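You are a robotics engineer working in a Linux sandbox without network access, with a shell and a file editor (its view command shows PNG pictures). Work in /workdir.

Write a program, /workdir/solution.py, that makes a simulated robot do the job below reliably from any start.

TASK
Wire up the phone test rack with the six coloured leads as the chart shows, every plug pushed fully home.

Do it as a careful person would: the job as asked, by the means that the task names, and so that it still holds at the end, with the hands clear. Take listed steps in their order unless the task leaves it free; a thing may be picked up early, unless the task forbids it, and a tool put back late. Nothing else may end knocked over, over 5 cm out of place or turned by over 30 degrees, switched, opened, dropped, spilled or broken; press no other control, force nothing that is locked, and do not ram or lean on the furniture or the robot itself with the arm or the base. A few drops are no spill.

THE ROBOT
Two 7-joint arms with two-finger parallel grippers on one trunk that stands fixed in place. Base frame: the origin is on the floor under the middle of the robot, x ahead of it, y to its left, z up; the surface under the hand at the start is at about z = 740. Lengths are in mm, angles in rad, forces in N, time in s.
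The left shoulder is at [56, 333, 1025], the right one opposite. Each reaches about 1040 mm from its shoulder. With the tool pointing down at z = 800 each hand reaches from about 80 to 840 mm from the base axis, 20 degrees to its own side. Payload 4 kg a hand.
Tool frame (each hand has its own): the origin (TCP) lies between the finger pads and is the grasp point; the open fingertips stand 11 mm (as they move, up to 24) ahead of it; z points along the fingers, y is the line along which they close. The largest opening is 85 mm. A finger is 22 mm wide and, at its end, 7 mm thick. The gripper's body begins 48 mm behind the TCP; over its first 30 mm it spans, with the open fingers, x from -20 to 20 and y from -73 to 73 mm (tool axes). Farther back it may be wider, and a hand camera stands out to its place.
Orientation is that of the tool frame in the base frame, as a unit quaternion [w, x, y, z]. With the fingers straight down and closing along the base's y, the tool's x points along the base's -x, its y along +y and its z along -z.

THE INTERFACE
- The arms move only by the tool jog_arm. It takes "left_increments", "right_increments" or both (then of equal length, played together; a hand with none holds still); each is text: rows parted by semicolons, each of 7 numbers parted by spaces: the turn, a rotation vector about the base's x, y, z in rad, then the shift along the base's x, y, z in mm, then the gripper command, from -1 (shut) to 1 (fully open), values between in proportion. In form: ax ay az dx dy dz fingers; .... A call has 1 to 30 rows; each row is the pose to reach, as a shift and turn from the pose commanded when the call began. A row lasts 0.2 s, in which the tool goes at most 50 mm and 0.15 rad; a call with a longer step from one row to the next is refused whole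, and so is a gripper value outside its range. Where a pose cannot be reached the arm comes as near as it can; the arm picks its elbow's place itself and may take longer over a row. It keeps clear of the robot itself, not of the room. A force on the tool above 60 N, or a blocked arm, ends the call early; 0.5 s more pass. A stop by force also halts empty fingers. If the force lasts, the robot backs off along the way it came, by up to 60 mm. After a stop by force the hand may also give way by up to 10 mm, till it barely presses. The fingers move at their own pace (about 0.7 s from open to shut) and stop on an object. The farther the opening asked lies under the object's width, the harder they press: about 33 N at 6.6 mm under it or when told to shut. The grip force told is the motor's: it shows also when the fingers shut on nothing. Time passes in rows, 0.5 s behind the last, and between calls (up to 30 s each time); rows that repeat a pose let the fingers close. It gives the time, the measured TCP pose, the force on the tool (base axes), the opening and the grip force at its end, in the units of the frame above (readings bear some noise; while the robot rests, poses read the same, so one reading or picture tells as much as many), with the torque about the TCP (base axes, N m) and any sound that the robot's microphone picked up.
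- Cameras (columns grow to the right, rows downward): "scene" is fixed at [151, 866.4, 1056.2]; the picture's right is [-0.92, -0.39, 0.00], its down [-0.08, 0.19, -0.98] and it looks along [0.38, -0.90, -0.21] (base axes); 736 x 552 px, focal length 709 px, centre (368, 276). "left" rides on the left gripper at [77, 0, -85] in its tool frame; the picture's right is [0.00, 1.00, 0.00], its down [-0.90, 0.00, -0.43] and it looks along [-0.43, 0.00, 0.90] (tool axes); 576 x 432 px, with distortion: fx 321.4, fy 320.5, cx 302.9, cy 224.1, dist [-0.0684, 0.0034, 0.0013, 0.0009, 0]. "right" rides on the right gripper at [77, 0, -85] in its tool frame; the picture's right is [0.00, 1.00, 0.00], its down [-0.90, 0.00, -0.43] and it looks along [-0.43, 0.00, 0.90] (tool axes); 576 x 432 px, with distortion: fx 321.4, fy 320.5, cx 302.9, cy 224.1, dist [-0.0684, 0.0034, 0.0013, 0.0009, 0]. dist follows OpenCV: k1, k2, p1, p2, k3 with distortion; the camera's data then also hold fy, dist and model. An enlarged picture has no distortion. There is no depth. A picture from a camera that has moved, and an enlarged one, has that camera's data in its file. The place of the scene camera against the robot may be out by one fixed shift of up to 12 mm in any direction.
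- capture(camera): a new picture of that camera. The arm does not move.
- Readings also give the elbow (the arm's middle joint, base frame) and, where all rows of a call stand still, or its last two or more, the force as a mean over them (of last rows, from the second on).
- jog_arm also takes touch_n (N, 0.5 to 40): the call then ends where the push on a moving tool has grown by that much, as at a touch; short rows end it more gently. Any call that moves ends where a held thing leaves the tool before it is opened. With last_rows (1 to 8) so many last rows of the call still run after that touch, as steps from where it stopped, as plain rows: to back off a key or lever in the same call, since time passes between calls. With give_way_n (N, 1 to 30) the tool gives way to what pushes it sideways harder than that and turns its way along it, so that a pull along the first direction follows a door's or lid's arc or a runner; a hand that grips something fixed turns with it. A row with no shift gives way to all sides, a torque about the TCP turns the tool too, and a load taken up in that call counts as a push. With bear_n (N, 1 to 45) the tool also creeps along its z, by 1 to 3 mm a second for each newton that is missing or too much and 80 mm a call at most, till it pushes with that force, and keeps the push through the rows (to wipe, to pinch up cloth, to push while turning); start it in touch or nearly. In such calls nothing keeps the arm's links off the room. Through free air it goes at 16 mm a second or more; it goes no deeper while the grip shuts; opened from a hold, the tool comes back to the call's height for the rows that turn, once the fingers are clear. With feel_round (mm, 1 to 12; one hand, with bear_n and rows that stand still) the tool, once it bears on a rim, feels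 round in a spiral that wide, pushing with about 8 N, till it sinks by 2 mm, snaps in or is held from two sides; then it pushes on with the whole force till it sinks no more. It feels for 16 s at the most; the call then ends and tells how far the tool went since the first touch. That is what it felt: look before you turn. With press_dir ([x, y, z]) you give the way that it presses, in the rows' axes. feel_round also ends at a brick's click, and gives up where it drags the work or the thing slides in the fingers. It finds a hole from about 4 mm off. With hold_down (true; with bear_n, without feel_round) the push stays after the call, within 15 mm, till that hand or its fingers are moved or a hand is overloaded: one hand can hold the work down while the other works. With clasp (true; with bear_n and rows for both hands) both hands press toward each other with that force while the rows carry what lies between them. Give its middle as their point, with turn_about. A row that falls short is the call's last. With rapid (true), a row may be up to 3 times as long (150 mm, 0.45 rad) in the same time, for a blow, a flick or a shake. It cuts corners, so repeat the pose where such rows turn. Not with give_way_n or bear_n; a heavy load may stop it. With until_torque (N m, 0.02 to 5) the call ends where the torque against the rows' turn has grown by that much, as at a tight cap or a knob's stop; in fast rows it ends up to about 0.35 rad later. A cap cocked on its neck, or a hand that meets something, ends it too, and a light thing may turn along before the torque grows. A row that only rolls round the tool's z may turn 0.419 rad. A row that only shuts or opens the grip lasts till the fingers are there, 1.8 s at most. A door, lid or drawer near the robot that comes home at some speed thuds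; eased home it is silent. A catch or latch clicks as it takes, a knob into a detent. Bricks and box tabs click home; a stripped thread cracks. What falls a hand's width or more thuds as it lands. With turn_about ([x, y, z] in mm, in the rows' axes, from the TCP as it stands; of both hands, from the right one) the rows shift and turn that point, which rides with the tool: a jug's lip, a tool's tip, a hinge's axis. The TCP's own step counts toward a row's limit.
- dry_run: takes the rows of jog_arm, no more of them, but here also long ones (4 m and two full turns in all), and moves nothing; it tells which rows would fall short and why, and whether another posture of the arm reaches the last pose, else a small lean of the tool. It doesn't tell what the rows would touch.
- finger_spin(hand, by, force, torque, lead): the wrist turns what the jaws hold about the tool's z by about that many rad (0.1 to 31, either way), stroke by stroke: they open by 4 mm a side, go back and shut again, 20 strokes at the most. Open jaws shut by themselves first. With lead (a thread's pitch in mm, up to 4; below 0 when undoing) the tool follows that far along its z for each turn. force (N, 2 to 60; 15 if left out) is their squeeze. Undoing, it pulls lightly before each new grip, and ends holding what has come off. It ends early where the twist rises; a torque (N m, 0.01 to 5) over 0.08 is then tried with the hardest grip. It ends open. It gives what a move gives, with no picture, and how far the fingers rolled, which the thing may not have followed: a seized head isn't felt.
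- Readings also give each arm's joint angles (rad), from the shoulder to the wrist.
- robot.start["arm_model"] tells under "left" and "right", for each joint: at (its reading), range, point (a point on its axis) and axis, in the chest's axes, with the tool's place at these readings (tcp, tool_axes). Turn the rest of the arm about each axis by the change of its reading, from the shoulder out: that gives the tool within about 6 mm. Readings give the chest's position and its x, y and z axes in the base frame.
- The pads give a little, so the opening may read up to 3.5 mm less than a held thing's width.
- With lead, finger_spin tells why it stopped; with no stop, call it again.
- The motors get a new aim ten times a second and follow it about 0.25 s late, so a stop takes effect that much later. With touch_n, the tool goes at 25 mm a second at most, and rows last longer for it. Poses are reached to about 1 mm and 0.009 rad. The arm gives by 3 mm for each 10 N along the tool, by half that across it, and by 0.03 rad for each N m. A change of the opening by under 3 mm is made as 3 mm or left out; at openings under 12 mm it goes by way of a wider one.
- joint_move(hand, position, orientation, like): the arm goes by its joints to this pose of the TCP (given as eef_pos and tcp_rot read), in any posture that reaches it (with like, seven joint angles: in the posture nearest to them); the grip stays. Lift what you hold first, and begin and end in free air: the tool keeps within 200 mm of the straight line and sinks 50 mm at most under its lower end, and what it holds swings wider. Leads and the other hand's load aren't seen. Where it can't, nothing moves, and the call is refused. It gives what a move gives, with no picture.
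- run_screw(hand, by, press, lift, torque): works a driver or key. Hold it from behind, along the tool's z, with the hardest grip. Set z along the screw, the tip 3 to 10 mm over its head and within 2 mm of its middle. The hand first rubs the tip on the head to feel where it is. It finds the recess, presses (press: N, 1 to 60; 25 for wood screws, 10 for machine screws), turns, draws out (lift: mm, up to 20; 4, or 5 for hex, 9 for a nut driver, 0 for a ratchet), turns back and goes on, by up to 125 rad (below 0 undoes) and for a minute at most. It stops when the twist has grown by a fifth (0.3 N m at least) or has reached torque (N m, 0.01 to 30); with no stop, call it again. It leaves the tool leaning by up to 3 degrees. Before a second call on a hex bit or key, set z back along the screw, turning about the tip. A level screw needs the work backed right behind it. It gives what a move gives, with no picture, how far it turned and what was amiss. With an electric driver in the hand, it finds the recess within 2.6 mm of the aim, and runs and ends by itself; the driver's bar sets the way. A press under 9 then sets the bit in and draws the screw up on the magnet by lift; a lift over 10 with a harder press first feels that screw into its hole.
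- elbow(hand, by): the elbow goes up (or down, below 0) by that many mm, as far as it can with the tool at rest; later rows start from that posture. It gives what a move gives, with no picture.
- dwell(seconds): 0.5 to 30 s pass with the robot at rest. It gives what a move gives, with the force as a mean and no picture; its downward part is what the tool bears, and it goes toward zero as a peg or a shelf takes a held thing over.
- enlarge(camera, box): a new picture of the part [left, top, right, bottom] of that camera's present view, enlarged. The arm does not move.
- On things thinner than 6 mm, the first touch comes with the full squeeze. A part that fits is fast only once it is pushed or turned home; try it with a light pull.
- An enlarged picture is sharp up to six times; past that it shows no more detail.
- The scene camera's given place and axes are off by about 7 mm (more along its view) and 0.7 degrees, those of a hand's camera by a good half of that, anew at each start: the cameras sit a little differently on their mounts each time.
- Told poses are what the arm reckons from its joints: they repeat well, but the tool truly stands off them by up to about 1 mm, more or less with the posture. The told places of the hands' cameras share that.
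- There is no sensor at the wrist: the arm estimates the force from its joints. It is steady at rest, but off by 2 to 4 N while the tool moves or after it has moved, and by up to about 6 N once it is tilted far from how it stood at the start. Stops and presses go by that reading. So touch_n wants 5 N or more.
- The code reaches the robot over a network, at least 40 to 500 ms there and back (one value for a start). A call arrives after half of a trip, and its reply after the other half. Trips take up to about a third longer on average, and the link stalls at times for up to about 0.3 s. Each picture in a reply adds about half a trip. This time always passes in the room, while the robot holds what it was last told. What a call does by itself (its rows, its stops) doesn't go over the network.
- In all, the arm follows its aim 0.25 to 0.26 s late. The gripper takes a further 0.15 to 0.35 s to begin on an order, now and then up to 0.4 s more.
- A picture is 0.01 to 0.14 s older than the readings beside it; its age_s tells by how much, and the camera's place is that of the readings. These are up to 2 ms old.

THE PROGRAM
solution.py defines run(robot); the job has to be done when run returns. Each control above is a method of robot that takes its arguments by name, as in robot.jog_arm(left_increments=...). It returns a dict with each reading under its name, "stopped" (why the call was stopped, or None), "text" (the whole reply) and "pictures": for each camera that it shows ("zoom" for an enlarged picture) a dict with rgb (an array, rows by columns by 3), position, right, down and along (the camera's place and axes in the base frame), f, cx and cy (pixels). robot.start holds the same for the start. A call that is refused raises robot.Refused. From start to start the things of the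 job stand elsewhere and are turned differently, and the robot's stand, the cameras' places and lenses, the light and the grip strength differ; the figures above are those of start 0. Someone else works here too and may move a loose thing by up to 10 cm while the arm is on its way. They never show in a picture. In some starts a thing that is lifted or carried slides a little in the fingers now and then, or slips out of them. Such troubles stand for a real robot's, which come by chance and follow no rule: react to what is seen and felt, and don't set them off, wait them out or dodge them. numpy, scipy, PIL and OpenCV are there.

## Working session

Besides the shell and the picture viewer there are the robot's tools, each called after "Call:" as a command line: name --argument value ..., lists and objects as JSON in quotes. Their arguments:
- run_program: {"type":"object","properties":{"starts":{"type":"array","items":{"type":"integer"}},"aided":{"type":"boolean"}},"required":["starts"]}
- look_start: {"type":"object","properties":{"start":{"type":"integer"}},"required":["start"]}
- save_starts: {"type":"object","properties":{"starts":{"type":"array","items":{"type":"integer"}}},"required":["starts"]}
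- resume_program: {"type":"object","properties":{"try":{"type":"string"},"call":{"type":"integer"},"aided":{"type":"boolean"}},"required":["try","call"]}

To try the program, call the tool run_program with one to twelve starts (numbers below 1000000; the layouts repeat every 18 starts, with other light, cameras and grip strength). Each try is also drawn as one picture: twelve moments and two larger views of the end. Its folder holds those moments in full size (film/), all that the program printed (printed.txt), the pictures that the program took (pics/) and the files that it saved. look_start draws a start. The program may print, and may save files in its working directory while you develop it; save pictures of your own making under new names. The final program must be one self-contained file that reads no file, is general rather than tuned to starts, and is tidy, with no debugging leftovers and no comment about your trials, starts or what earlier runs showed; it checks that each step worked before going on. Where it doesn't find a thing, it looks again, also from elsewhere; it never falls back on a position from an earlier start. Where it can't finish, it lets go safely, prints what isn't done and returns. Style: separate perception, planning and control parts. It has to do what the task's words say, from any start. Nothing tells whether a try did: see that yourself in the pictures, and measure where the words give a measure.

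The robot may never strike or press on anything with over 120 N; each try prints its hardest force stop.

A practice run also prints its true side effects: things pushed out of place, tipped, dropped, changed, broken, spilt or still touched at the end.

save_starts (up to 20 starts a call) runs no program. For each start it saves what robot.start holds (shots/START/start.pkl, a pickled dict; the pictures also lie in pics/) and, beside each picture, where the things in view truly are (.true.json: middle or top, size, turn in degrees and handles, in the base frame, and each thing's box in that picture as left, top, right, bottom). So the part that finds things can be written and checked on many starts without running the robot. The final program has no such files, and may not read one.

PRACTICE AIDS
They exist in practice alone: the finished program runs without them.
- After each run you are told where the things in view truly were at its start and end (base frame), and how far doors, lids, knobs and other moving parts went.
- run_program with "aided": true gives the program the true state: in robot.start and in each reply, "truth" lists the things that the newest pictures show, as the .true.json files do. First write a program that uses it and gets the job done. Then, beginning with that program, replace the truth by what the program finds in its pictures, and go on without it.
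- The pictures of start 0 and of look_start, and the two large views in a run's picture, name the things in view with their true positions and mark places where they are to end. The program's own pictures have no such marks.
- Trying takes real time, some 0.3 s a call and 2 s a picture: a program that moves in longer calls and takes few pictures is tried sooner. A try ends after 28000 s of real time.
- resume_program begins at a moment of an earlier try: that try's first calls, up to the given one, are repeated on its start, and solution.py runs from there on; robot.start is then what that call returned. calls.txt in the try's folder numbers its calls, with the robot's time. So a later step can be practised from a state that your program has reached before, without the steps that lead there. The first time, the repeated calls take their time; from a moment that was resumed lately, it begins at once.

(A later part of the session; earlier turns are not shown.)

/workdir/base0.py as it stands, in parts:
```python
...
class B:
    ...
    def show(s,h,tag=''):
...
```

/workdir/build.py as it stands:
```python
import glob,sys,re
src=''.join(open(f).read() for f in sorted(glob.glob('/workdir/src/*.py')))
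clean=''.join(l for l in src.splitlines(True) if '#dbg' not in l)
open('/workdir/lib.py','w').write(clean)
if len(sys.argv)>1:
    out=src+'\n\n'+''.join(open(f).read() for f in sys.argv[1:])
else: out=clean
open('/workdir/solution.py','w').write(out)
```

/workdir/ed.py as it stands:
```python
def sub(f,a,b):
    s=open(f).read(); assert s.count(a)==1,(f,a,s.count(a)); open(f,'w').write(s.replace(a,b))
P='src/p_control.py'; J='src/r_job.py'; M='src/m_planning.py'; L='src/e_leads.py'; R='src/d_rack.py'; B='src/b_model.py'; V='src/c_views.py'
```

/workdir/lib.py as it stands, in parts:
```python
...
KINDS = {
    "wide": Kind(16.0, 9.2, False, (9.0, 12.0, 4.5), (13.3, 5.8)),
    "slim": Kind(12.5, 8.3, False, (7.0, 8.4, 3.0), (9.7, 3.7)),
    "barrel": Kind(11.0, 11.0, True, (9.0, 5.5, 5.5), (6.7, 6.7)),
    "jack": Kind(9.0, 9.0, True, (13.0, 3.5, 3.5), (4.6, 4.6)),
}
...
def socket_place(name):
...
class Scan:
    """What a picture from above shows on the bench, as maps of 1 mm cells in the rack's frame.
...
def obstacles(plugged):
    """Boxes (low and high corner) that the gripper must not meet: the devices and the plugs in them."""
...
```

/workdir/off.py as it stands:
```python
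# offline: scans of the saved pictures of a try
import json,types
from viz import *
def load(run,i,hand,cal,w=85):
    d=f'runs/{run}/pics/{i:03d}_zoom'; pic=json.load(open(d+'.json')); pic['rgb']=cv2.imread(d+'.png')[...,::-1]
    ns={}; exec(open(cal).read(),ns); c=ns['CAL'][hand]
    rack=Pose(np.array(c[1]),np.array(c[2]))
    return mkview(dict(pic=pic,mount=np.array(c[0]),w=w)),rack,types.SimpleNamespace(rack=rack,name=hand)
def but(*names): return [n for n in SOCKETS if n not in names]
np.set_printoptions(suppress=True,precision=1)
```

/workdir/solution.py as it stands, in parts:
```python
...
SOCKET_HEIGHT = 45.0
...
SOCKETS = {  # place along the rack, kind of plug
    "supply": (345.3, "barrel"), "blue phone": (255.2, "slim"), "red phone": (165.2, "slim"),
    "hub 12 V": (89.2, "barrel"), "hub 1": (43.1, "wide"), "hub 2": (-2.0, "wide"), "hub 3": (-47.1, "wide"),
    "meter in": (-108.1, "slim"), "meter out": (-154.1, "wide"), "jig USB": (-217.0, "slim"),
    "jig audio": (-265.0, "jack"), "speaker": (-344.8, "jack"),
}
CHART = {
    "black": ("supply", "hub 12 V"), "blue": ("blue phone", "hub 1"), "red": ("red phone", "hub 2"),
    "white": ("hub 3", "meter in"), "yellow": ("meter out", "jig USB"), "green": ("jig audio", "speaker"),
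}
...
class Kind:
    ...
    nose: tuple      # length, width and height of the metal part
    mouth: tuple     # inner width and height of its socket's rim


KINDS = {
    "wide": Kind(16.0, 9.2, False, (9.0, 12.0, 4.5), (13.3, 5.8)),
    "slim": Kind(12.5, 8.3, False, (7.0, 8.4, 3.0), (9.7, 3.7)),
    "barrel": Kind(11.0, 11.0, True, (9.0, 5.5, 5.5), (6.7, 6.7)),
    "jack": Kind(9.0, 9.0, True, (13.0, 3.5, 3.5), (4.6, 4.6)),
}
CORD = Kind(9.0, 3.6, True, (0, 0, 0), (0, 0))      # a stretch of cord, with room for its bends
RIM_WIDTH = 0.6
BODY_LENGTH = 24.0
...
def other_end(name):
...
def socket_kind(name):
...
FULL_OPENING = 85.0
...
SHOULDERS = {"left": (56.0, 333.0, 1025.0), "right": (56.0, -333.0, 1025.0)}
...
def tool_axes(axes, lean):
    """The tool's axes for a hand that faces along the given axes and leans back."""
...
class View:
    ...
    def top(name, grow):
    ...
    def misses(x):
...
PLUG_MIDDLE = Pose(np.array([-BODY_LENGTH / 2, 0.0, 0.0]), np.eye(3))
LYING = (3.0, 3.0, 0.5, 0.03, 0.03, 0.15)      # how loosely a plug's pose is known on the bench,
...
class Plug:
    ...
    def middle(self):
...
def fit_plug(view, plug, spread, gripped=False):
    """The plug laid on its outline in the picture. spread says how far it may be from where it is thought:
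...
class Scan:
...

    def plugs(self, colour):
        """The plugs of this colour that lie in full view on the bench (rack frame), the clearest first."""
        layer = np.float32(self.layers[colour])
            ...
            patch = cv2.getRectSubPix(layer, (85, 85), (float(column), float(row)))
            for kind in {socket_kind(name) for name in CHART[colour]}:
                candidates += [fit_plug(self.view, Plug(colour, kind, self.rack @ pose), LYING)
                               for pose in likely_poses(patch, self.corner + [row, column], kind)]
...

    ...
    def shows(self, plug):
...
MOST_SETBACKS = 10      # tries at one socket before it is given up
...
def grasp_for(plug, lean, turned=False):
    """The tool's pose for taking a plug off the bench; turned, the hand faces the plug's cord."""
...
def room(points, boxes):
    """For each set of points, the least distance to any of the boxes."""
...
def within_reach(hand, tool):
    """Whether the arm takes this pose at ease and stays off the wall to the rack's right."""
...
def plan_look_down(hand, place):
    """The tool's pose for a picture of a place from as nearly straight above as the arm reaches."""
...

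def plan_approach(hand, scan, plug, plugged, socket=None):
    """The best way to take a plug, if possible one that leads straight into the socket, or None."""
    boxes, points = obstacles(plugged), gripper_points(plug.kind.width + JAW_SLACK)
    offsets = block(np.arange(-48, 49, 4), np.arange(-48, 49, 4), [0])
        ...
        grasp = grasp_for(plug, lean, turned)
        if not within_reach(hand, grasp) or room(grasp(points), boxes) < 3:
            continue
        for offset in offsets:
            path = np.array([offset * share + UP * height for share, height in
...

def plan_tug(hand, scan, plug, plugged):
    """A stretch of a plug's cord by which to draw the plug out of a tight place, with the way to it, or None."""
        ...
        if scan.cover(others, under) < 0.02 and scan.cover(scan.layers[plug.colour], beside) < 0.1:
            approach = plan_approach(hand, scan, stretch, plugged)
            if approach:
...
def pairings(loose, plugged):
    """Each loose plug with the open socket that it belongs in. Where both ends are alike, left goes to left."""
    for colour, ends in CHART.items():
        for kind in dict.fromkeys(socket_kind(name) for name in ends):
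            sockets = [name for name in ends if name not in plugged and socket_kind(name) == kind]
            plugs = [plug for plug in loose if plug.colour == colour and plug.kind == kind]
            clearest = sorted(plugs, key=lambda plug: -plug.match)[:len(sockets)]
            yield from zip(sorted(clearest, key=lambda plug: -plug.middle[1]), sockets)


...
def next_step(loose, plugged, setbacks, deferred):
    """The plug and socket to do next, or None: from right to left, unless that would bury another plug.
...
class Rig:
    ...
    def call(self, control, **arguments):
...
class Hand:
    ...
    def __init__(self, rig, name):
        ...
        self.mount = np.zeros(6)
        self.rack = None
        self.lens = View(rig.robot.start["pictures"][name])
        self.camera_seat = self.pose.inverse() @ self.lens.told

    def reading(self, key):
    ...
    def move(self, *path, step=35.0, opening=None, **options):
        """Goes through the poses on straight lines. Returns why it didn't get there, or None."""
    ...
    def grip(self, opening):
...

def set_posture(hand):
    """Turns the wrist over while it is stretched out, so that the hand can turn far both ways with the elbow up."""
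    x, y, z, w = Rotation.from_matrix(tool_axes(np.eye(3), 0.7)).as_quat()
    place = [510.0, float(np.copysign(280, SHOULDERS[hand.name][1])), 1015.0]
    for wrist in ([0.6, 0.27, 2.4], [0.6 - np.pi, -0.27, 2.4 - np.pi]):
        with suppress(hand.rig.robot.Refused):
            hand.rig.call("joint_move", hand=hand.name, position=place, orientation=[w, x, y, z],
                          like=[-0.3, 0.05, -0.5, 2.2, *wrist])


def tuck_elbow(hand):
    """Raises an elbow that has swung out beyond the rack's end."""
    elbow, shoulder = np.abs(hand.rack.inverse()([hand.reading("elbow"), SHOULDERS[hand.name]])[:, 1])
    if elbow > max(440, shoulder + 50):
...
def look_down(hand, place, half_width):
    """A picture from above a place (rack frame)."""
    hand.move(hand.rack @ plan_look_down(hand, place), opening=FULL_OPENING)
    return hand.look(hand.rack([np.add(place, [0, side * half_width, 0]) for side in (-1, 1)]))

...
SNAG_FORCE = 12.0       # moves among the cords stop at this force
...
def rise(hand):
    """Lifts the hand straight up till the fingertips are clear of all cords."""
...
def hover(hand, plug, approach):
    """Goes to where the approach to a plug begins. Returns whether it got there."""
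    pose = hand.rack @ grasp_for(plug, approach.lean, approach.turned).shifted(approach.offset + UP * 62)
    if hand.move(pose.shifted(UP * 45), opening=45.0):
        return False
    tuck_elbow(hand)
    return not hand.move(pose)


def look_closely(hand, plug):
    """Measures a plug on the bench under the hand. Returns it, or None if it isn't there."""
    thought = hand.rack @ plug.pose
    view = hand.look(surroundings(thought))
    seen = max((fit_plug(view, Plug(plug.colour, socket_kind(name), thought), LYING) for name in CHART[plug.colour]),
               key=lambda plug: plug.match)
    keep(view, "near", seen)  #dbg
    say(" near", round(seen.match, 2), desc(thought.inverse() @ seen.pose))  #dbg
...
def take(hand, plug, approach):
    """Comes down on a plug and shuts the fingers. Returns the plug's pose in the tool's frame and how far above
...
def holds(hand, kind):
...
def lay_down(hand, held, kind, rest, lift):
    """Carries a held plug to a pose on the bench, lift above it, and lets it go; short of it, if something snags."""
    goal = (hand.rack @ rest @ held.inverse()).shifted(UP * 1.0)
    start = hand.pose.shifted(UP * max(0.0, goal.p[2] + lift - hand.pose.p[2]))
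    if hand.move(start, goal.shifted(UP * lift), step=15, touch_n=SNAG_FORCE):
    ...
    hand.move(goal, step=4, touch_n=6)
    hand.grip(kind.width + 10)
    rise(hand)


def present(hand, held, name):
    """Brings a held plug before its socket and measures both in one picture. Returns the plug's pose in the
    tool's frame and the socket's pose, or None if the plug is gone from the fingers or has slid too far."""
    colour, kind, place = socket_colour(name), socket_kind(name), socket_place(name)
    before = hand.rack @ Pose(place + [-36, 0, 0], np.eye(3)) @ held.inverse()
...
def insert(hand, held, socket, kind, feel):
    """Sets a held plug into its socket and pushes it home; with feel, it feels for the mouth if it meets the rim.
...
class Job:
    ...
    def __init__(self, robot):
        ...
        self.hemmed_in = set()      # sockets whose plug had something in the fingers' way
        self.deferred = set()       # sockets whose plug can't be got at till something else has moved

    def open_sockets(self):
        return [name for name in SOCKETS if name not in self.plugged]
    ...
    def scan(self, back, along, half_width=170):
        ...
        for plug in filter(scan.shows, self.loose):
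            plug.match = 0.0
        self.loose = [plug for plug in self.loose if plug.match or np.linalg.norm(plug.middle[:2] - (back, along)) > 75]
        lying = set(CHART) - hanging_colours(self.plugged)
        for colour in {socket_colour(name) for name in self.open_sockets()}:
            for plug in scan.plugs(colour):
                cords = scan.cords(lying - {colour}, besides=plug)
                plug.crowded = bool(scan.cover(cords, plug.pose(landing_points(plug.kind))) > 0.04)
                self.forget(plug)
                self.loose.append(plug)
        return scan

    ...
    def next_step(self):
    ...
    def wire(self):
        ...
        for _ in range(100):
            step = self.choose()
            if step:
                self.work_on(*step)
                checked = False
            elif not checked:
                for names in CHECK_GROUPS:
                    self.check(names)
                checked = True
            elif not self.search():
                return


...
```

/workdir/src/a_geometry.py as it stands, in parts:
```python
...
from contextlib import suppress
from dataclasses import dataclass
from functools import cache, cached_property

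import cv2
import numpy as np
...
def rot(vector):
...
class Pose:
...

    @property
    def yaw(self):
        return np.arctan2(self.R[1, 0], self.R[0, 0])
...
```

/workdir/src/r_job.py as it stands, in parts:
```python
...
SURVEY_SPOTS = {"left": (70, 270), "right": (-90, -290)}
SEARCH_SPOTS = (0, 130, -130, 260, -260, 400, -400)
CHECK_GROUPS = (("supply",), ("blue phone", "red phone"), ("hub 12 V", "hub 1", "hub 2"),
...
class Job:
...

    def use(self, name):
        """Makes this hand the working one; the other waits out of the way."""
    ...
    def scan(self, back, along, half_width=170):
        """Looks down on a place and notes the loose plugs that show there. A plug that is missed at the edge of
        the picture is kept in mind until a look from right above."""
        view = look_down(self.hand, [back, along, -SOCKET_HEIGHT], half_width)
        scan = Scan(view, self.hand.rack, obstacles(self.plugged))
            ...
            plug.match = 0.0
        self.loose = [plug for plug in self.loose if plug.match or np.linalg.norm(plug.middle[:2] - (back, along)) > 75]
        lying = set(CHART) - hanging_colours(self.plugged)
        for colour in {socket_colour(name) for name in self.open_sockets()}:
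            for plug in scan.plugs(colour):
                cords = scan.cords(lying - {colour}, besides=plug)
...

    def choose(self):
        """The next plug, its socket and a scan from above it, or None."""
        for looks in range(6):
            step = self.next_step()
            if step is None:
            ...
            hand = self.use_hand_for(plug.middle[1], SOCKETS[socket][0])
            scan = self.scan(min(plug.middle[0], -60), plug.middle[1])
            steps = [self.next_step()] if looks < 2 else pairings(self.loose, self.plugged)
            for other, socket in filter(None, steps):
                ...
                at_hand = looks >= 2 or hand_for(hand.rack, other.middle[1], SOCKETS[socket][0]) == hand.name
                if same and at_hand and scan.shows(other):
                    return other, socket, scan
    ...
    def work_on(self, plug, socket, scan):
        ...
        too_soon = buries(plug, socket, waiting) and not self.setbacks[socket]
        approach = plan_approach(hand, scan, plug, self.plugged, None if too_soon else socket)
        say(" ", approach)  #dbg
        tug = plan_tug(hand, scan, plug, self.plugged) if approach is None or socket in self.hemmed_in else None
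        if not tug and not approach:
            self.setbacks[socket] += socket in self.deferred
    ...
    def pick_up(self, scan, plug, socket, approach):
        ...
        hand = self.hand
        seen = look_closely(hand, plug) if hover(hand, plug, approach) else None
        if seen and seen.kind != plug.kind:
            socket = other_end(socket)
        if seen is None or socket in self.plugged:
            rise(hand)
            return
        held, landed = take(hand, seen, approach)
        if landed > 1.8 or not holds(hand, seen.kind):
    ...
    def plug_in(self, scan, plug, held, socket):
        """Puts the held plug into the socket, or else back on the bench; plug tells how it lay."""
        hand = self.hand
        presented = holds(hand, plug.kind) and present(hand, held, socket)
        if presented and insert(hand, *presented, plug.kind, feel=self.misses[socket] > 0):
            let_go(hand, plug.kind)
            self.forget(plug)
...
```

```bash
cd /workdir && cat > /tmp/e1.py <<'E'
import sys; sys.path.insert(0,'/workdir')
from ed import *
# 1 posture
sub(P,'''def set_posture(hand):
    """Turns the wrist over while it is stretched out, so that the hand can turn far both ways with the elbow up."""
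    x, y, z, w = Rotation.from_matrix(tool_axes(np.eye(3), 0.7)).as_quat()
    place = [510.0, float(np.copysign(280, SHOULDERS[hand.name][1])), 1015.0]
    for wrist in ([0.6, 0.27, 2.4], [0.6 - np.pi, -0.27, 2.4 - np.pi]):
        with suppress(hand.rig.robot.Refused):
            hand.rig.call("joint_move", hand=hand.name, position=place, orientation=[w, x, y, z],
                          like=[-0.3, 0.05, -0.5, 2.2, *wrist])
''','''def set_posture(hand):
    """Turns the wrist over while it is stretched out, so that the hand can turn far both ways with the elbow up."""
    pose = Pose(np.array([510, np.copysign(280, SHOULDERS[hand.name][1]), 1015]), tool_axes(np.eye(3), 0.7))
    x, y, z, w = Rotation.from_matrix(pose.R).as_quat()
    wrists = [[0.6, 0.27, 2.4], [0.6 - np.pi, -0.27, 2.4 - np.pi]]
    if hand.reading("joint angles")[6] < 0:      # partly turned over already
        hand.move(pose)
        wrists = wrists[1:]
    for wrist in wrists:
        with suppress(hand.rig.robot.Refused):
            hand.rig.call("joint_move", hand=hand.name, position=pose.p.tolist(), orientation=[w, x, y, z],
                          like=[-0.3, 0.05, -0.5, 2.2, *wrist])
''')
sub(P,'''    """A picture from above a place (rack frame)."""
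    hand.move(hand.rack @ plan_look_down(hand, place), opening=FULL_OPENING)
''','''    """A picture from above a place (rack frame). A wrist that has turned back by itself is turned over anew."""
    pose = hand.rack @ plan_look_down(hand, place)
    hand.move(pose, opening=FULL_OPENING)
    if hand.reading("joint angles")[5] > 0:
        say(" * POSTURE", hand.reading("joint angles"))  #dbg
        set_posture(hand)
        hand.move(pose)
''')
sub(M,'''def plan_approach(hand, scan, plug, plugged, socket=None):
    """The best way to take a plug, if possible one that leads straight into the socket, or None."""
''','''def plan_approach(hand, scan, plug, plugged, unreached, socket=None):
    """The best way to take a plug, if possible one that leads straight into the socket, or None.
    unreached lists the poses at which the arm has fallen short."""
''')
sub(M,'''        if not within_reach(hand, grasp) or room(grasp(points), boxes) < 3:
            continue
''','''        if not within_reach(hand, grasp) or room(grasp(points), boxes) < 3 or any(map(grasp.is_near, unreached)):
            continue
''')
sub(M,"def plan_tug(hand, scan, plug, plugged):","def plan_tug(hand, scan, plug, plugged, unreached):")
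sub(M,"plan_approach(hand, scan, stretch, plugged)","plan_approach(hand, scan, stretch, plugged, unreached)")
sub('src/a_geometry.py','''    @property
    def yaw(self):''','''    def is_near(self, other):
        return np.linalg.norm(self.p - other.p) < 20 and np.linalg.norm(rotvec(self.R @ other.R.T)) < 0.1

    @property
    def yaw(self):''')
sub(P,'''        self.rack = None
''','''        self.rack = None
        self.unreached = []      # grasps (rack frame) above which the arm fell short
''')
sub(P,'''    pose = hand.rack @ grasp_for(plug, approach.lean, approach.turned).shifted(approach.offset + UP * 62)
    if hand.move(pose.shifted(UP * 45), opening=45.0):
        return False
    tuck_elbow(hand)
    return not hand.move(pose)
''','''    grasp = grasp_for(plug, approach.lean, approach.turned)
    pose = hand.rack @ grasp.shifted(approach.offset + UP * 62)
    if not hand.move(pose.shifted(UP * 45), opening=45.0):
        tuck_elbow(hand)
        if not hand.move(pose):
            return True
    say(" * UNREACHED")  #dbg
    hand.unreached.append(grasp)
    return False
''')
sub(J,"plan_approach(hand, scan, plug, self.plugged, None if too_soon else socket)","plan_approach(hand, scan, plug, self.plugged, hand.unreached, None if too_soon else socket)")
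sub(J,'''        tug = plan_tug(hand, scan, plug, self.plugged) if approach is None or socket in self.hemmed_in else None
''','''        stuck = approach is None or socket in self.hemmed_in
        tug = plan_tug(hand, scan, plug, self.plugged, hand.unreached) if stuck else None
''')
# 2 kinds
sub(L,'''    def plugs(self, colour):
        """The plugs of this colour that lie in full view on the bench (rack frame), the clearest first."""''','''    def plugs(self, colour, kinds):
        """The plugs of this colour and these kinds that lie in full view on the bench (rack frame)."""''')
sub(L,"            for kind in {socket_kind(name) for name in CHART[colour]}:\n","            for kind in kinds:\n")
sub(P,'''def look_closely(hand, plug):
    """Measures a plug on the bench under the hand. Returns it, or None if it isn't there."""''','''def look_closely(hand, plug, kinds):
    """Measures a plug of one of these kinds on the bench under the hand. Returns it, or None if it isn't there."""''')
sub(P,'''    seen = max((fit_plug(view, Plug(plug.colour, socket_kind(name), thought), LYING) for name in CHART[plug.colour]),
               key=lambda plug: plug.match)
''','''    seen = max((fit_plug(view, Plug(plug.colour, kind, thought), LYING) for kind in kinds), key=lambda fit: fit.match)
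''')
sub(J,'''    def use(self, name):''','''    def open_kinds(self, colour):
        return {socket_kind(name) for name in CHART[colour] if name not in self.plugged}

    def use(self, name):''')
sub(J,"for plug in scan.plugs(colour):","for plug in scan.plugs(colour, self.open_kinds(colour)):")
sub(J,'''        seen = look_closely(hand, plug) if hover(hand, plug, approach) else None
        if seen and seen.kind != plug.kind:
            socket = other_end(socket)
        if seen is None or socket in self.plugged:
            rise(hand)
            return
''','''        seen = hover(hand, plug, approach) and look_closely(hand, plug, self.open_kinds(plug.colour))
        if not seen:
            if self.setbacks[socket]:
                self.hemmed_in.add(socket)
            rise(hand)
            return
        if seen.kind != socket_kind(socket):
            socket = other_end(socket)
''')
sub(M,'''    """Each loose plug with the open socket that it belongs in. Where both ends are alike, left goes to left."""
    for colour, ends in CHART.items():
        for kind in dict.fromkeys(socket_kind(name) for name in ends):
            sockets = [name for name in ends if name not in plugged and socket_kind(name) == kind]
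            plugs = [plug for plug in loose if plug.colour == colour and plug.kind == kind]
            clearest = sorted(plugs, key=lambda plug: -plug.match)[:len(sockets)]
            yield from zip(sorted(clearest, key=lambda plug: -plug.middle[1]), sockets)
''','''    """The clearest loose plugs, each with the open socket that it seems to belong in.
    Where both ends are alike, left goes to left."""
    for colour, ends in CHART.items():
        sockets = [name for name in ends if name not in plugged]
        plugs = sorted((plug for plug in loose if plug.colour == colour), key=lambda plug: -plug.middle[1])
        count = min(len(plugs), len(sockets))
        ways = (list(zip(some, names)) for some in combinations(plugs, count) for names in permutations(sockets, count))
        yield from max(ways, key=lambda way: sum(plug.match + (plug.kind == socket_kind(name)) for plug, name in way))
''')
sub('src/a_geometry.py',"from functools import cache, cached_property\n","from functools import cache, cached_property\nfrom itertools import combinations, permutations\n")
# 3 side looks
sub(J,'''        """Looks down on a place and notes the loose plugs that show there. A plug that is missed at the edge of
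        the picture is kept in mind until a look from right above."""
''','''        """Looks down on a place and notes the loose plugs that show there. One that is missed is kept in mind."""
''')
sub(J,'''        self.loose = [plug for plug in self.loose if plug.match or np.linalg.norm(plug.middle[:2] - (back, along)) > 75]
''','')
sub(J,'''    def choose(self):
        """The next plug, its socket and a scan from above it, or None."""
        for looks in range(6):
''','''    def inspect(self, plug, socket):
        """A scan of the place where the plug for a socket is thought to lie: from right above, or else from aside,
        past what hangs over it. A plug that shows in none is forgotten."""
        for back, aside in VIEWPOINTS:
            scan = self.scan(min(plug.middle[0], -60) + back, plug.middle[1] + aside)
            if any(other.match and name == socket for other, name in pairings(self.loose, self.plugged)):
                break
        if plug in self.loose:
            self.loose.remove(plug)
        return scan

    def choose(self):
        """The next plug, its socket and a scan from above it, or None."""
        for looks in range(8):
''')
sub(J,"            scan = self.scan(min(plug.middle[0], -60), plug.middle[1])\n","            scan = self.inspect(plug, socket)\n")
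sub(J,"if same and at_hand and scan.shows(other):","if same and at_hand and other.match and scan.shows(other):")
sub(J,"SEARCH_SPOTS = (","VIEWPOINTS = ((0, 0), (0, -80), (0, 80), (-70, 0))\nSEARCH_SPOTS = (")
# 4 no snap
sub(J,'''        if presented and insert(hand, *presented, plug.kind, feel=self.misses[socket] > 0):
''','''        entered = presented and insert(hand, *presented, plug.kind, feel=self.misses[socket] > 0)
        if entered and (self.rig.snapped or self.misses[socket] >= 2):
''')
sub(J,'''        """Puts the held plug into the socket, or else back on the bench; plug tells how it lay."""
''','''        """Puts the held plug into the socket, or else back on the bench; plug tells how it lay.
        One that goes in time and again without a snap is left there and pushed from behind."""
''')
E
python /tmp/e1.py && python build.py && awk 'length>120' solution.py; sed -n '/def inspect/,/def work_on/p' src/r_job.py
```

```text
    def inspect(self, plug, socket):
        """A scan of the place where the plug for a socket is thought to lie: from right above, or else from aside,
        past what hangs over it. A plug that shows in none is forgotten."""
        for back, aside in VIEWPOINTS:
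            scan = self.scan(min(plug.middle[0], -60) + back, plug.middle[1] + aside)
            if any(other.match and name == socket for other, name in pairings(self.loose, self.plugged)):
                break
        if plug in self.loose:
            self.loose.remove(plug)
        return scan

    def choose(self):
        """The next plug, its socket and a scan from above it, or None."""
        for looks in range(8):
            step = self.next_step()
            if step is None:
                return None
            plug, socket = step
            hand = self.use_hand_for(plug.middle[1], SOCKETS[socket][0])
            scan = self.inspect(plug, socket)
            steps = [self.next_step()] if looks < 2 else pairings(self.loose, self.plugged)
            for other, socket in filter(None, steps):
                same = other.colour == plug.colour and np.linalg.norm(other.middle - plug.middle) < 30
                at_hand = looks >= 2 or hand_for(hand.rack, other.middle[1], SOCKETS[socket][0]) == hand.name
                if same and at_hand and other.match and scan.shows(other):
                    return other, socket, scan
        return None

    def search(self):
        """Looks all over the bench for the plugs of open sockets. Returns whether there is one to work on."""
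        wanted = [SOCKETS[name][0] for name in self.open_sockets() if self.setbacks[name] < MOST_SETBACKS]
        for back in (-80, -190) if wanted else ():
            for along in sorted(SEARCH_SPOTS, key=lambda along: np.abs(np.subtract(wanted, along)).min()):
                self.use_hand_for(along)
                self.scan(back, along)
                if self.next_step():
                    return True
        return False

    def work_on(self, plug, socket, scan):
```

```bash
cd /workdir && cat > /tmp/e2.py <<'E'
import sys; sys.path.insert(0,'/workdir')
from ed import *
sub(J,'''        for back, aside in VIEWPOINTS:
            scan = self.scan(min(plug.middle[0], -60) + back, plug.middle[1] + aside)
            if any(other.match and name == socket for other, name in pairings(self.loose, self.plugged)):
                break
        if plug in self.loose:
            self.loose.remove(plug)
        return scan
''','''        plug.match = 0.0
        for back, aside in VIEWPOINTS:
            scan = self.scan(min(plug.middle[0], -60) + back, plug.middle[1] + aside)
            if any(other.match and name == socket for other, name in pairings(self.loose, self.plugged)):
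                break
            say(" * MISSED", socket, back, aside)  #dbg
            self.strayed.add(plug.colour)
        self.loose = [other for other in self.loose if other is not plug]
        return scan
''')
sub(J,'''        self.deferred = set()       # sockets whose plug can't be got at till something else has moved
''','''        self.deferred = set()       # sockets whose plug can't be got at till something else has moved
        self.strayed = set()        # leads that may have fallen
''')
sub(J,'''        return {socket_kind(name) for name in CHART[colour] if name not in self.plugged}
''','''        """The kinds as which a lead's loose plugs may show."""
        kinds = {socket_kind(name) for name in CHART[colour] if name not in self.plugged}
        return kinds | {kind.tipped for kind in kinds if colour in self.strayed}
''')
sub(J,'''        """Looks all over the bench for the plugs of open sockets. Returns whether there is one to work on."""
        wanted = [SOCKETS[name][0] for name in self.open_sockets() if self.setbacks[name] < MOST_SETBACKS]
''','''        """Looks all over the bench for the plugs of open sockets. Returns one to work on as choose does, or None."""
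        self.strayed = set(CHART)
        wanted = [SOCKETS[name][0] for name in self.open_sockets() if self.setbacks[name] < MOST_SETBACKS]
''')
sub(J,'''                self.scan(back, along)
                if self.next_step():
                    return True
        return False
''','''                scan = self.scan(back, along)
                step = self.next_step()
                if step:
                    return self.choose() or (*step, scan)
        return None
''')
sub(J,'''            step = self.choose()
            if step:
                self.work_on(*step)
                checked = False
            elif not checked:
                for names in CHECK_GROUPS:
                    self.check(names)
                checked = True
            elif not self.search():
                return
''','''            step = self.choose() or (checked and self.search())
            if step:
                self.work_on(*step)
            elif checked:
                return
            else:
                for names in CHECK_GROUPS:
                    self.check(names)
            checked = not step
''')
sub(J,'''        if seen.kind != socket_kind(socket):
            socket = other_end(socket)
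        held, landed = take(hand, seen, approach)
        if landed > 1.8 or not holds(hand, seen.kind):
            self.bad_places[socket].append(seen.middle)
            approach.direct = False
''','''        if socket_kind(socket) not in (seen.kind, seen.kind.tipped):
            socket = other_end(socket)
        held, landed = take(hand, seen, approach)
        if landed > 1.8 or seen.kind.on_side or not holds(hand, seen.kind):
            self.bad_places[socket].append(seen.middle)
            self.strayed.add(plug.colour)
            approach.direct = False
''')
sub(B,'''    mouth: tuple     # inner width and height of its socket's rim
''','''    mouth: tuple     # inner width and height of its socket's rim

    @property
    def tipped(self):
        """This kind as it is when it has rolled onto its narrow side."""
        return replace(self, width=self.height, height=self.width)

    @property
    def on_side(self):
        return self.height > self.width
''')
sub('src/a_geometry.py',"from dataclasses import dataclass\n","from dataclasses import dataclass, replace\n")
sub(P,'''    seen = max((fit_plug(view, Plug(plug.colour, kind, thought), LYING) for kind in kinds), key=lambda fit: fit.match)
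''','''    guesses = [Plug(plug.colour, kind, thought.shifted(UP * (kind.height - plug.kind.height) / 2)) for kind in kinds]
    seen = max((fit_plug(view, guess, LYING) for guess in guesses), key=lambda fit: fit.match)
''')
sub(P,'''    """Carries a held plug to a pose on the bench, lift above it, and lets it go; short of it, if something snags."""
''','''    """Carries a held plug to a pose on the bench, lift above it, and lets it go; short of it, if something snags.
    One that stands on its narrow side is then pushed over by its top."""
''')
sub(P,'''    hand.grip(kind.width + 10)
    rise(hand)
''','''    hand.grip(kind.width + 10)
    if kind.on_side:
        say(" * TIP")  #dbg
        raised = hand.pose.shifted(UP * (kind.height - 6))
        hand.move(raised)
        hand.move(raised.nudged([0, 20, 0, 0, 0, 0]), step=5, touch_n=SNAG_FORCE)
    rise(hand)
''')
E
python /tmp/e2.py && python build.py && awk 'length>120' solution.py
cat > ex4.py <<'E'
# practice only: drop flat plugs on their sides on purpose
_present=present
DROPPED={}
def present(hand,held,name):
    kind=socket_kind(name)
    if not kind.round and DROPPED.get(name,0)<1 and abs(hand.rack.inverse()(hand.pose.p)[1])<260:
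        DROPPED[name]=DROPPED.get(name,0)+1
        plug=hand.pose@held@PLUG_MIDDLE; s=-1 if hand.name=='left' else 1
        here=hand.rack.inverse()(plug.p); here[0]=min(here[0],-125); 
        def tool(roll,z): return hand.rack@Pose(np.r_[here[:2],z-SOCKET_HEIGHT],rot([roll,0,0]))@PLUG_MIDDLE.inverse()@held.inverse()
        a=hand.move(tool(0,100),tool(s*1.3,100),step=20); b=a or hand.move(tool(s*1.3,52),step=8,touch_n=8)
        say(' * ROLLDROP',a,b)
        hand.grip(30.0); hand.move(hand.pose.nudged([0,0,-30,0,0,0]),step=10); hand.move(tool(s*1.3,130),tool(0,130)); hand.grip(0.0)
        return None
    return _present(hand,held,name)
E
python build.py dev.py ex4.py
```

```text
(no output)
```

Call:
run_program --starts '[180,183]'

```text
start 180: the program ran to its end; ended at 839 s after 525 calls; force stops 0; side effects: none; picture: runs/038_start180/film.png
truly, at the start (base frame, mm): black lead middle [426.0, 354.0, 742.0]; black barrel plug middle [527.0, 396.0, 745.0], turned -81.0 degrees; black barrel plug middle [535.0, 345.0, 745.0], turned -81.0 degrees; blue lead middle [410.0, 207.0, 742.0]; blue slim plug middle [504.0, 259.0, 744.0], turned -75.0 degrees; blue wide plug middle [519.0, 209.0, 744.0], turned -75.0 degrees; red lead middle [368.0, 119.0, 742.0]; red slim plug middle [470.0, 154.0, 744.0], turned -86.0 degrees; red wide plug middle [475.0, 102.0, 744.0], turned -86.0 degrees; white lead middle [379.0, 4.0, 742.0]; white wide plug middle [472.0, 60.0, 744.0], turned -71.0 degrees; white slim plug middle [487.0, 10.0, 744.0], turned -75.0 degrees; yellow lead middle [388.0, -67.0, 742.0]; yellow wide plug middle [493.0, -38.0, 744.0], turned -87.0 degrees; yellow slim plug middle [493.0, -90.0, 744.0], turned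 -89.0 degrees; green lead middle [362.0, -200.0, 742.0]
truly, at the end (base frame, mm): black lead middle [483.0, 298.0, 773.0]; black barrel plug middle [562.0, 431.0, 785.0], turned -87.0 degrees; black barrel plug middle [562.0, 177.0, 785.0], turned -93.0 degrees; blue lead middle [473.0, 234.0, 763.0]; blue slim plug middle [561.0, 342.0, 785.0], turned -90.0 degrees; blue wide plug middle [562.0, 130.0, 785.0], turned -90.0 degrees; red lead middle [467.0, 168.0, 761.0]; red slim plug middle [561.0, 252.0, 785.0], turned -90.0 degrees; red wide plug middle [562.0, 85.0, 785.0], turned -90.0 degrees; white lead middle [459.0, 7.0, 764.0]; white wide plug middle [562.0, 40.0, 785.0], turned -90.0 degrees; white slim plug middle [561.0, -21.0, 785.0], turned -90.0 degrees; yellow lead middle [459.0, -102.0, 764.0]; yellow wide plug middle [562.0, -67.0, 785.0], turned -90.0 degrees; yellow slim plug middle [561.0, -130.0, 785.0], turned -90.0 degrees; green lead middle [459.0, -220.0, 764.0]
All twelve plugs are home.

start 183: the program ran to its end; ended at 1194 s after 622 calls; force stops 0; side effects: none; picture: runs/038_start183/film.png
truly, at the start (base frame, mm): black lead middle [319.0, 201.0, 742.0]; black barrel plug middle [426.0, 222.0, 745.0], turned -93.0 degrees; black barrel plug middle [424.0, 170.0, 745.0], turned -93.0 degrees; blue lead middle [260.0, 85.0, 743.0]; blue slim plug middle [358.0, 134.0, 744.0], turned -71.0 degrees; blue wide plug middle [365.0, 86.0, 745.0], turned -76.0 degrees; red lead middle [314.0, 34.0, 742.0]; red slim plug middle [422.0, 42.0, 744.0], turned -95.0 degrees; red wide plug middle [413.0, -8.0, 744.0], turned -100.0 degrees; white lead middle [334.0, -135.0, 742.0]; white wide plug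 middle [438.0, -105.0, 744.0], turned -88.0 degrees; white slim plug middle [439.0, -157.0, 744.0], turned -88.0 degrees; yellow lead middle [255.0, -215.0, 742.0]; yellow wide plug middle [356.0, -175.0, 744.0], turned -82.0 degrees; yellow slim plug middle [362.0, -227.0, 744.0], turned -82.0 degrees; green lead middle [258.0, -353.0, 742.0]
truly, at the end (base frame, mm): black lead middle [383.0, 155.0, 766.0]; black barrel plug middle [462.0, 282.0, 785.0], turned -89.0 degrees; black barrel plug middle [462.0, 26.0, 785.0], turned -90.0 degrees; blue lead middle [375.0, 88.0, 767.0]; blue slim plug middle [461.0, 192.0, 785.0], turned -90.0 degrees; blue wide plug middle [462.0, -20.0, 785.0], turned -90.0 degrees; red lead middle [366.0, 18.0, 763.0]; red slim plug middle [461.0, 102.0, 785.0], turned -90.0 degrees; red wide plug middle [462.0, -65.0, 785.0], turned -90.0 degrees; white lead middle [359.0, -139.0, 766.0]; white wide plug middle [462.0, -110.0, 785.0], turned -90.0 degrees; white slim plug middle [461.0, -171.0, 786.0], turned -90.0 degrees; yellow lead middle [359.0, -247.0, 763.0]; yellow wide plug middle [462.0, -217.0, 785.0], turned -90.0 degrees; yellow slim plug middle [461.0, -280.0, 785.0], turned -90.0 degrees; green lead middle [359.0, -367.0, 764.0]
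All twelve plugs are home.
```

```bash
cd /workdir && python brief.py 038_start180 038_start183 | cut -c1-330
```

```text
== 038_start180
 left calibrated 11 0.38 s0 s1 right calibrated 11 0.23 s2 s3 s4
green speaker 1.0 [ -91.3 -295.4 -40.6] [-0. -0.3 8.1] 77.6 r | n5:1.0 t8.8/-0.26 h0.77 e8.7 SNAP@17(0.5) s7
green jig audio 0.98 [ -96.6 -234.1 -40.6] [ 0. -0.1 38.8] 111.4 r | n8:1.0 t8.8/0.24 h0.8 NOSOCK e7.7 SNAP@25(0.2) s10
yellow jig USB 1.0 [ -67.2 -175.8 -40.8] [ 0.1 -0.1 0.5] 150.6 r | n11:1.0 t12.4/-0.44 !None  the arm was blocked (upper arm on something  * ROLLDROP stopped in row 15 (right hand): the arm was blocked (upper arm on something outside); the commanded pose is now the measured one stopped in row 15 (right hand): the arm was blocked
yellow jig USB 1.0 [ -87.2 -163.2 -40.9] [-0.5 0.1 14.7] 193.3 r | n13:1.0 t12.4/0.06 h0.94 e2.1 SNAP@17(0.5) s15
yellow meter out 1.0 [ -67.9 -120.8 -40.4] [ 0.1 -0.1 19.7] 226.0 r | n16:1.0 t16.0/-0.24 * ROLLDROP None None !None  the arm was blocked (upper arm on something  * POSTURE [ 0.91 1.25 1.63 0.94 -1.32 2.05 -3.06] s17 s18
yellow meter out 1.0 [-107.3 -93. -40.4] [ 0. 0. 55.] 275.2 r | n19:1.0 t16.0/0.26 h0.97 e4.5 SNAP@17(0.2) s21
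white meter in 0.99 [-74.1 -72.7 -40.9] [ 0. 0. 12.4] 311.1 r | n22:1.0 t12.4/-0.44 * ROLLDROP None None s23
white meter in 0.99 [-92.6 -76.3 -40.9] [ 0. -0.2 4.2] 344.4 r | n24:1.0 t12.4/-0.34 h0.79 e1.7 SNAP@25(0.1) s26
white hub 3 0.86 [-89.1 -20.4 -40.5] [-0.2 -0. 25.6] 382.5 l | n27:1.0 t16.0/0.48 * ROLLDROP None None s28
white hub 3 0.96 [-64.7 -29. -40.4] [ 0.2 -0.2 37.9] 417.7 l | n29:1.0 t16.0/0.58 h0.72 e3.4 SNAP@21(1.1) s31
red hub 2 1.0 [-86.3 16.1 -40.4] [0. 0. 4.4] 453.6 l | n32:1.0 t16.0/0.58 * ROLLDROP None None * POSTURE [ 0.35 0.94 1.06 1.19 -0.65 1.63 -2.53] s33
black supply 1.0 [-35.1 310.9 -39.6] [-0. -0.3 8.8] 501.6 l | n34:0.99 t10.8/0.38 h0.75 NOSOCK e4.6 SNAP@17(1.0) s36 s37
red hub 2 1.0 [-103.3 -16.9 -40.4] [ 0. -0.1 -7.6] 538.0 l | n38:1.0 t16.0/0.38 h1.0 e2.5 SNAP@25(0.9) s40
red red phone 1.0 [-88.9 83.1 -40.9] [-0.1 0.1 32.8] 574.1 l | n41:1.0 t12.4/0.39 * ROLLDROP None None s42
blue hub 1 1.0 [-43.4 125.5 -40.4] [ 0. 0. 14.9] 608.0 l | n43:0.99 t16.0/0.58 * ROLLDROP None None s44
red red phone 1.0 [-100. 75.4 -40.9] [-0.1 -0. 39.3] 641.8 l | n45:1.0 t12.4/0.49 h0.94 e2.1 SNAP@21(0.5) s47
blue hub 1 1.0 [-97.8 106.1 -40.4] [-0. -0.1 -4.1] 677.0 l | off[4, -4] n48:1.0 t16.0/0.28 h0.96 e0.8 SNAP@25(0.2) s50
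black hub 12 V 0.99 [-25.4 256. -39.6] [-0.1 -0.2 -7.6] 713.5 l | n51:0.98 t10.8/0.78 h0.34 e2.9 SNAP@25(0.7) s53
blue blue phone 1.0 [-58.4 175.8 -40.9] [-0.1 -0.1 23.4] 749.9 l | off[0, 8] n54:0.99 t12.4/0.29 * ROLLDROP None None s55 s56
blue blue phone 1.0 [-95.7 187. -40.8] [ 0.1 -0. 49.9] 787.1 l | off[4, 4] n57:0.87 t12.4/0.89 h0.91 e2.7 SNAP@17(0.6) . . . . . . . . . . . .
== 038_start183
 left calibrated 11 0.06 s0 s1 right calibrated 12 0.32 s2 s3 s4
green speaker 1.0 [ -95.2 -293.5 -40.6] [ 0. -0.1 9.9] 102.2 r | lean0.0 INDIRECT n5:1.0 t8.8/-0.09 ASIDE [ -80. -324.6 -40.5] rpy [0. 0. 0.] s6
green jig audio 1.0 [-104.4 -242.6 -40.5] [-0. -0.2 9.6] 129.4 r | lean0.15 n7:1.0 t8.8/0.33 h0.78 e7.1 SNAP@25(0.2) s9
yellow jig USB 1.0 [ -98.5 -160.9 -40.9] [ 0.1 -0.1 7.7] 175.9 r | lean0.22 n10:1.0 t12.4/0.21 !None  the arm was blocked (upper arm on something  * ROLLDROP stopped in row 11 (right hand): the arm was blocked (upper arm on something outside); the commanded pose is now the measured one stopped in row 11 (right hand): the arm was
green speaker 0.99 [ -75.2 -332.4 -40.5] [ 0. -0.1 -18.5] 212.5 r | lean0.22 n12:1.0 t8.8/0.18 h0.8 e8.4 SNAP@21(0.3) s14 s15
white hub 3 0.96 [-23.4 -41.2 -40.5] [-0. -0.1 2.5] 261.1 r | n16:1.0 t16.0/-0.35 * ROLLDROP fell short fell short !thud None * POSTURE [ 0.76 0.53 0.73 1.75 -0.37 1.27 -3.04] s17
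yellow jig USB 1.0 [-103.5 -145. -40.9] [ 0.1 -0.1 18.4] 311.4 r | lean0.0 INDIRECT n18:1.0 t12.4/-0.27 ASIDE [-101. -149.8 -40.8] rpy [0. 0. 0.] s19
black supply 1.0 [-35.7 284.5 -39.6] [-0. -0. -2.8] 340.9 l | n20:1.0 t10.9/-0.04 h0.75 e3.1 SNAP@25(1.4) s22
white hub 3 0.86 [-73.5 -22.7 -40.5] [-0.2 -0.1 4.1] 391.2 r | n23:1.0 t16.0/0.15 h0.75 e2.8 SNAP@21(0.3) s25
red hub 2 1.0 [-48.7 53.3 -40.5] [ -0. -0. -10.2] 436.1 r | n26:1.0 t16.0/0.25 * ROLLDROP fell short fell short s27 s28
yellow meter out 1.0 [-105.1 -109.4 -40.4] [ 0. -0.1 7.7] 475.2 r | lean0.22 off[0, -8] n29:1.0 t16.0/1. * ROLLDROP fell short fell short !thud None !None  the arm was blocked (upper arm on something  !None  the arm was blocked (upper arm on something  s30 * MISSED meter in 0 0 s31
white meter in 0.69 [-21.1 -92.4 -38.7] [-1.5 -0.3 4.2] 515.9 r | n32:1.0 t12.4/0.45 * ROLLDROP fell short fell short !thud None s33 s34 s35
red hub 2 1.0 [-69.6 49.7 -40.5] [ 0.1 -0.1 1.5] 559.5 r | n36:1.0 t16.0/0.45 h0.95 e2.8 SNAP@25(0.2) s38
blue hub 1 0.98 [-97.3 152.6 -40.4] [-0. -0.1 15. ] 609.4 l | n39:0.99 t16.0/0.07 * ROLLDROP fell short fell short !thud None s40
yellow jig USB 1.0 [ -99.9 -148.1 -40.9] [ 0. -0.1 9.3] 646.9 r | lean0.22 off[4, -16] n41:0.95 t12.4/-0.49 h0.97 e1.4 SNAP@25(0.0) s43
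blue hub 1 1.0 [-103. 145.2 -40.3] [-0.2 -0.2 18.4] 697.5 l | n44:0.99 t16.0/0.07 h0.95 e2.0 SNAP@25(-0.5) s46
red red phone 1.0 [-38.2 105.8 -40.8] [-0.1 -0. 12.8] 744.5 l | n47:1.0 t12.4/0.97 * ROLLDROP fell short fell short s48
yellow meter out 0.93 [-105.2 -93.8 -40.4] [ 0.2 0.1 49.5] 781.3 r | off[12, 8] n49:0.88 t16.0/-0.15 h0.93 e1.9 SNAP@25(-0.7) s51
white meter in 1.0 [ -47.5 -178.7 -40.9] [ -0.1 -0.2 -17.9] 832.6 r | n52:0.88 t12.4/-0.05 h0.71 e0.1 SNAP@25(-0.3) s54
red red phone 1.0 [-22.4 120.5 -40.8] [ 0. -0.1 28.9] 880.9 l | n55:1.0 t12.4/0.57 h0.94 e0.9 nosnap@16(-6.0) ASIDE [-59. 128.8 -40.8] rpy [0. 0. 0.] s57
black hub 12 V 1.0 [-37.8 229.6 -39.6] [ -0.1 -0.3 -17.5] 934.3 l | n58:0.99 t10.9/0.06 h0.38 e4.4 SNAP@21(0.7) s60
blue blue phone 0.91 [-105.5 203.3 -40.8] [ 0.1 0. 55.9] 982.2 l | off[16, 12] n61:0.88 t2.4/6.77 s62
blue blue phone 0.99 [-94. 200.4 -40.8] [-0. -0.1 59. ] 1009.5 l | off[12, 4] * TUG [-123. 152. -43.] 0.0 False [-4. -4. 0.] t2.7/-0.27 ASIDE [-178. 190.1 -40.8] rpy [0. 0. 0.] s63
red red phone 1.0 [-46.4 138.8 -40.9] [ 0.1 -0.1 27.6] 1042.9 l | off[4, 4] n64:0.88 t12.4/0.67 h0.97 e2.5 SNAP@21(0.3) s66
blue blue phone 1.0 [-185.6 200.8 -40.8] [ 0.1 -0. 50.7] 1088.8 l | n67:1.0 t12.4/0.37 * ROLLDROP fell short fell short !thud None s68
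blue blue phone 1.0 [-161.4 208.8 -40.8] [ 0. -0. 36.5] 1124.2 l | n69:1.0 t12.4/0.27 h0.94 e1.2 SNAP@21(0.2) . . . [74 hub 12 V 0.94 0.9] . . . . . . . .
```

```bash
cd /workdir && ls runs/026_start5044/pics | grep -c png; cat > t19.py <<'E'
from off import *
import glob
run='026_start5044'
n=sorted(int(f.split('/')[-1][:3]) for f in glob.glob(f'runs/{run}/pics/*_zoom.png'))
W=KINDS['wide']
for i in n[-28:]:
    v,rack,h=load(run,i,'left','cal5044.py')
    eye=rack.inverse()(v.pose.p)
    if eye[2]<200 or abs(eye[1]-40)>230: continue
    s=Scan(v,rack,obstacles(but('hub 1')))
    print(i,eye,[(p.kind.width,round(p.match,2),p.middle.round(),round(np.degrees(p.pose.yaw))) for p in s.plugs('blue',{W,W.tipped})])
E
python t19.py
```

```text
84
402 [-52.8  37.8 236.8] []
405 [-54.7 251.7 237.3] []
407 [-55.3 267.3 236.5] [(16.0, 0.53, array([ -8., 271., -40.]), 23)]
423 [-64.9 198.4 236.6] [(9.2, 0.89, array([-28., 227., -37.]), 1)]
425 [-55.5 223.1 237.3] [(16.0, 0.53, array([-26., 227., -40.]), -2)]
452 [-17.8 205.3 236.7] []
455 [-53.   38.7 236.6] [(9.2, 0.98, array([-22.,  41., -37.]), -32)]
457 [-17.5 -83.5 237.4] []
463 [-75.1  -4.2 236.6] [(9.2, 0.94, array([-24.,  40., -37.]), -33)]
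467 [-76.2 125.3 236.3] [(9.2, 0.73, array([-27.,  43., -37.]), -32)]
470 [ -76.8 -134.9  236.2] []
473 [-76.  256.1 236.1] []
484 [-185.5   -5.1  236.4] []
487 [-185.2  125.8  236.3] []
490 [-186.5 -135.2  237.4] []
494 [-185.2  255.7  236.6] []
```

```bash
cd /workdir && cat > ex4.py <<'E'
# practice only: let plugs go before their sockets, with the hand rolled
_present=present
DROPPED={}; RNG=np.random.default_rng(1)
def present(hand,held,name):
    kind=socket_kind(name)
    if not kind.round and DROPPED.get(name,0)<2:
        DROPPED[name]=DROPPED.get(name,0)+1
        roll=RNG.uniform(0.45,0.7)*(-1 if hand.name=='left' else 1); x=-RNG.uniform(22,60)
        def tool(roll,z): return hand.rack@Pose(socket_place(name)+[x,0,z],rot([roll,0,0]))@held.inverse()
        a=hand.move(tool(0,45),tool(roll,45),step=20)
        say(' * ROLLDROP',round(x),round(roll,2),a)
        hand.grip(kind.width+2); hand.grip(40.0); hand.move(tool(0,60)); hand.grip(0.0)
        return None
    return _present(hand,held,name)
E
python build.py dev.py ex4.py
```

```text
(no output)
```

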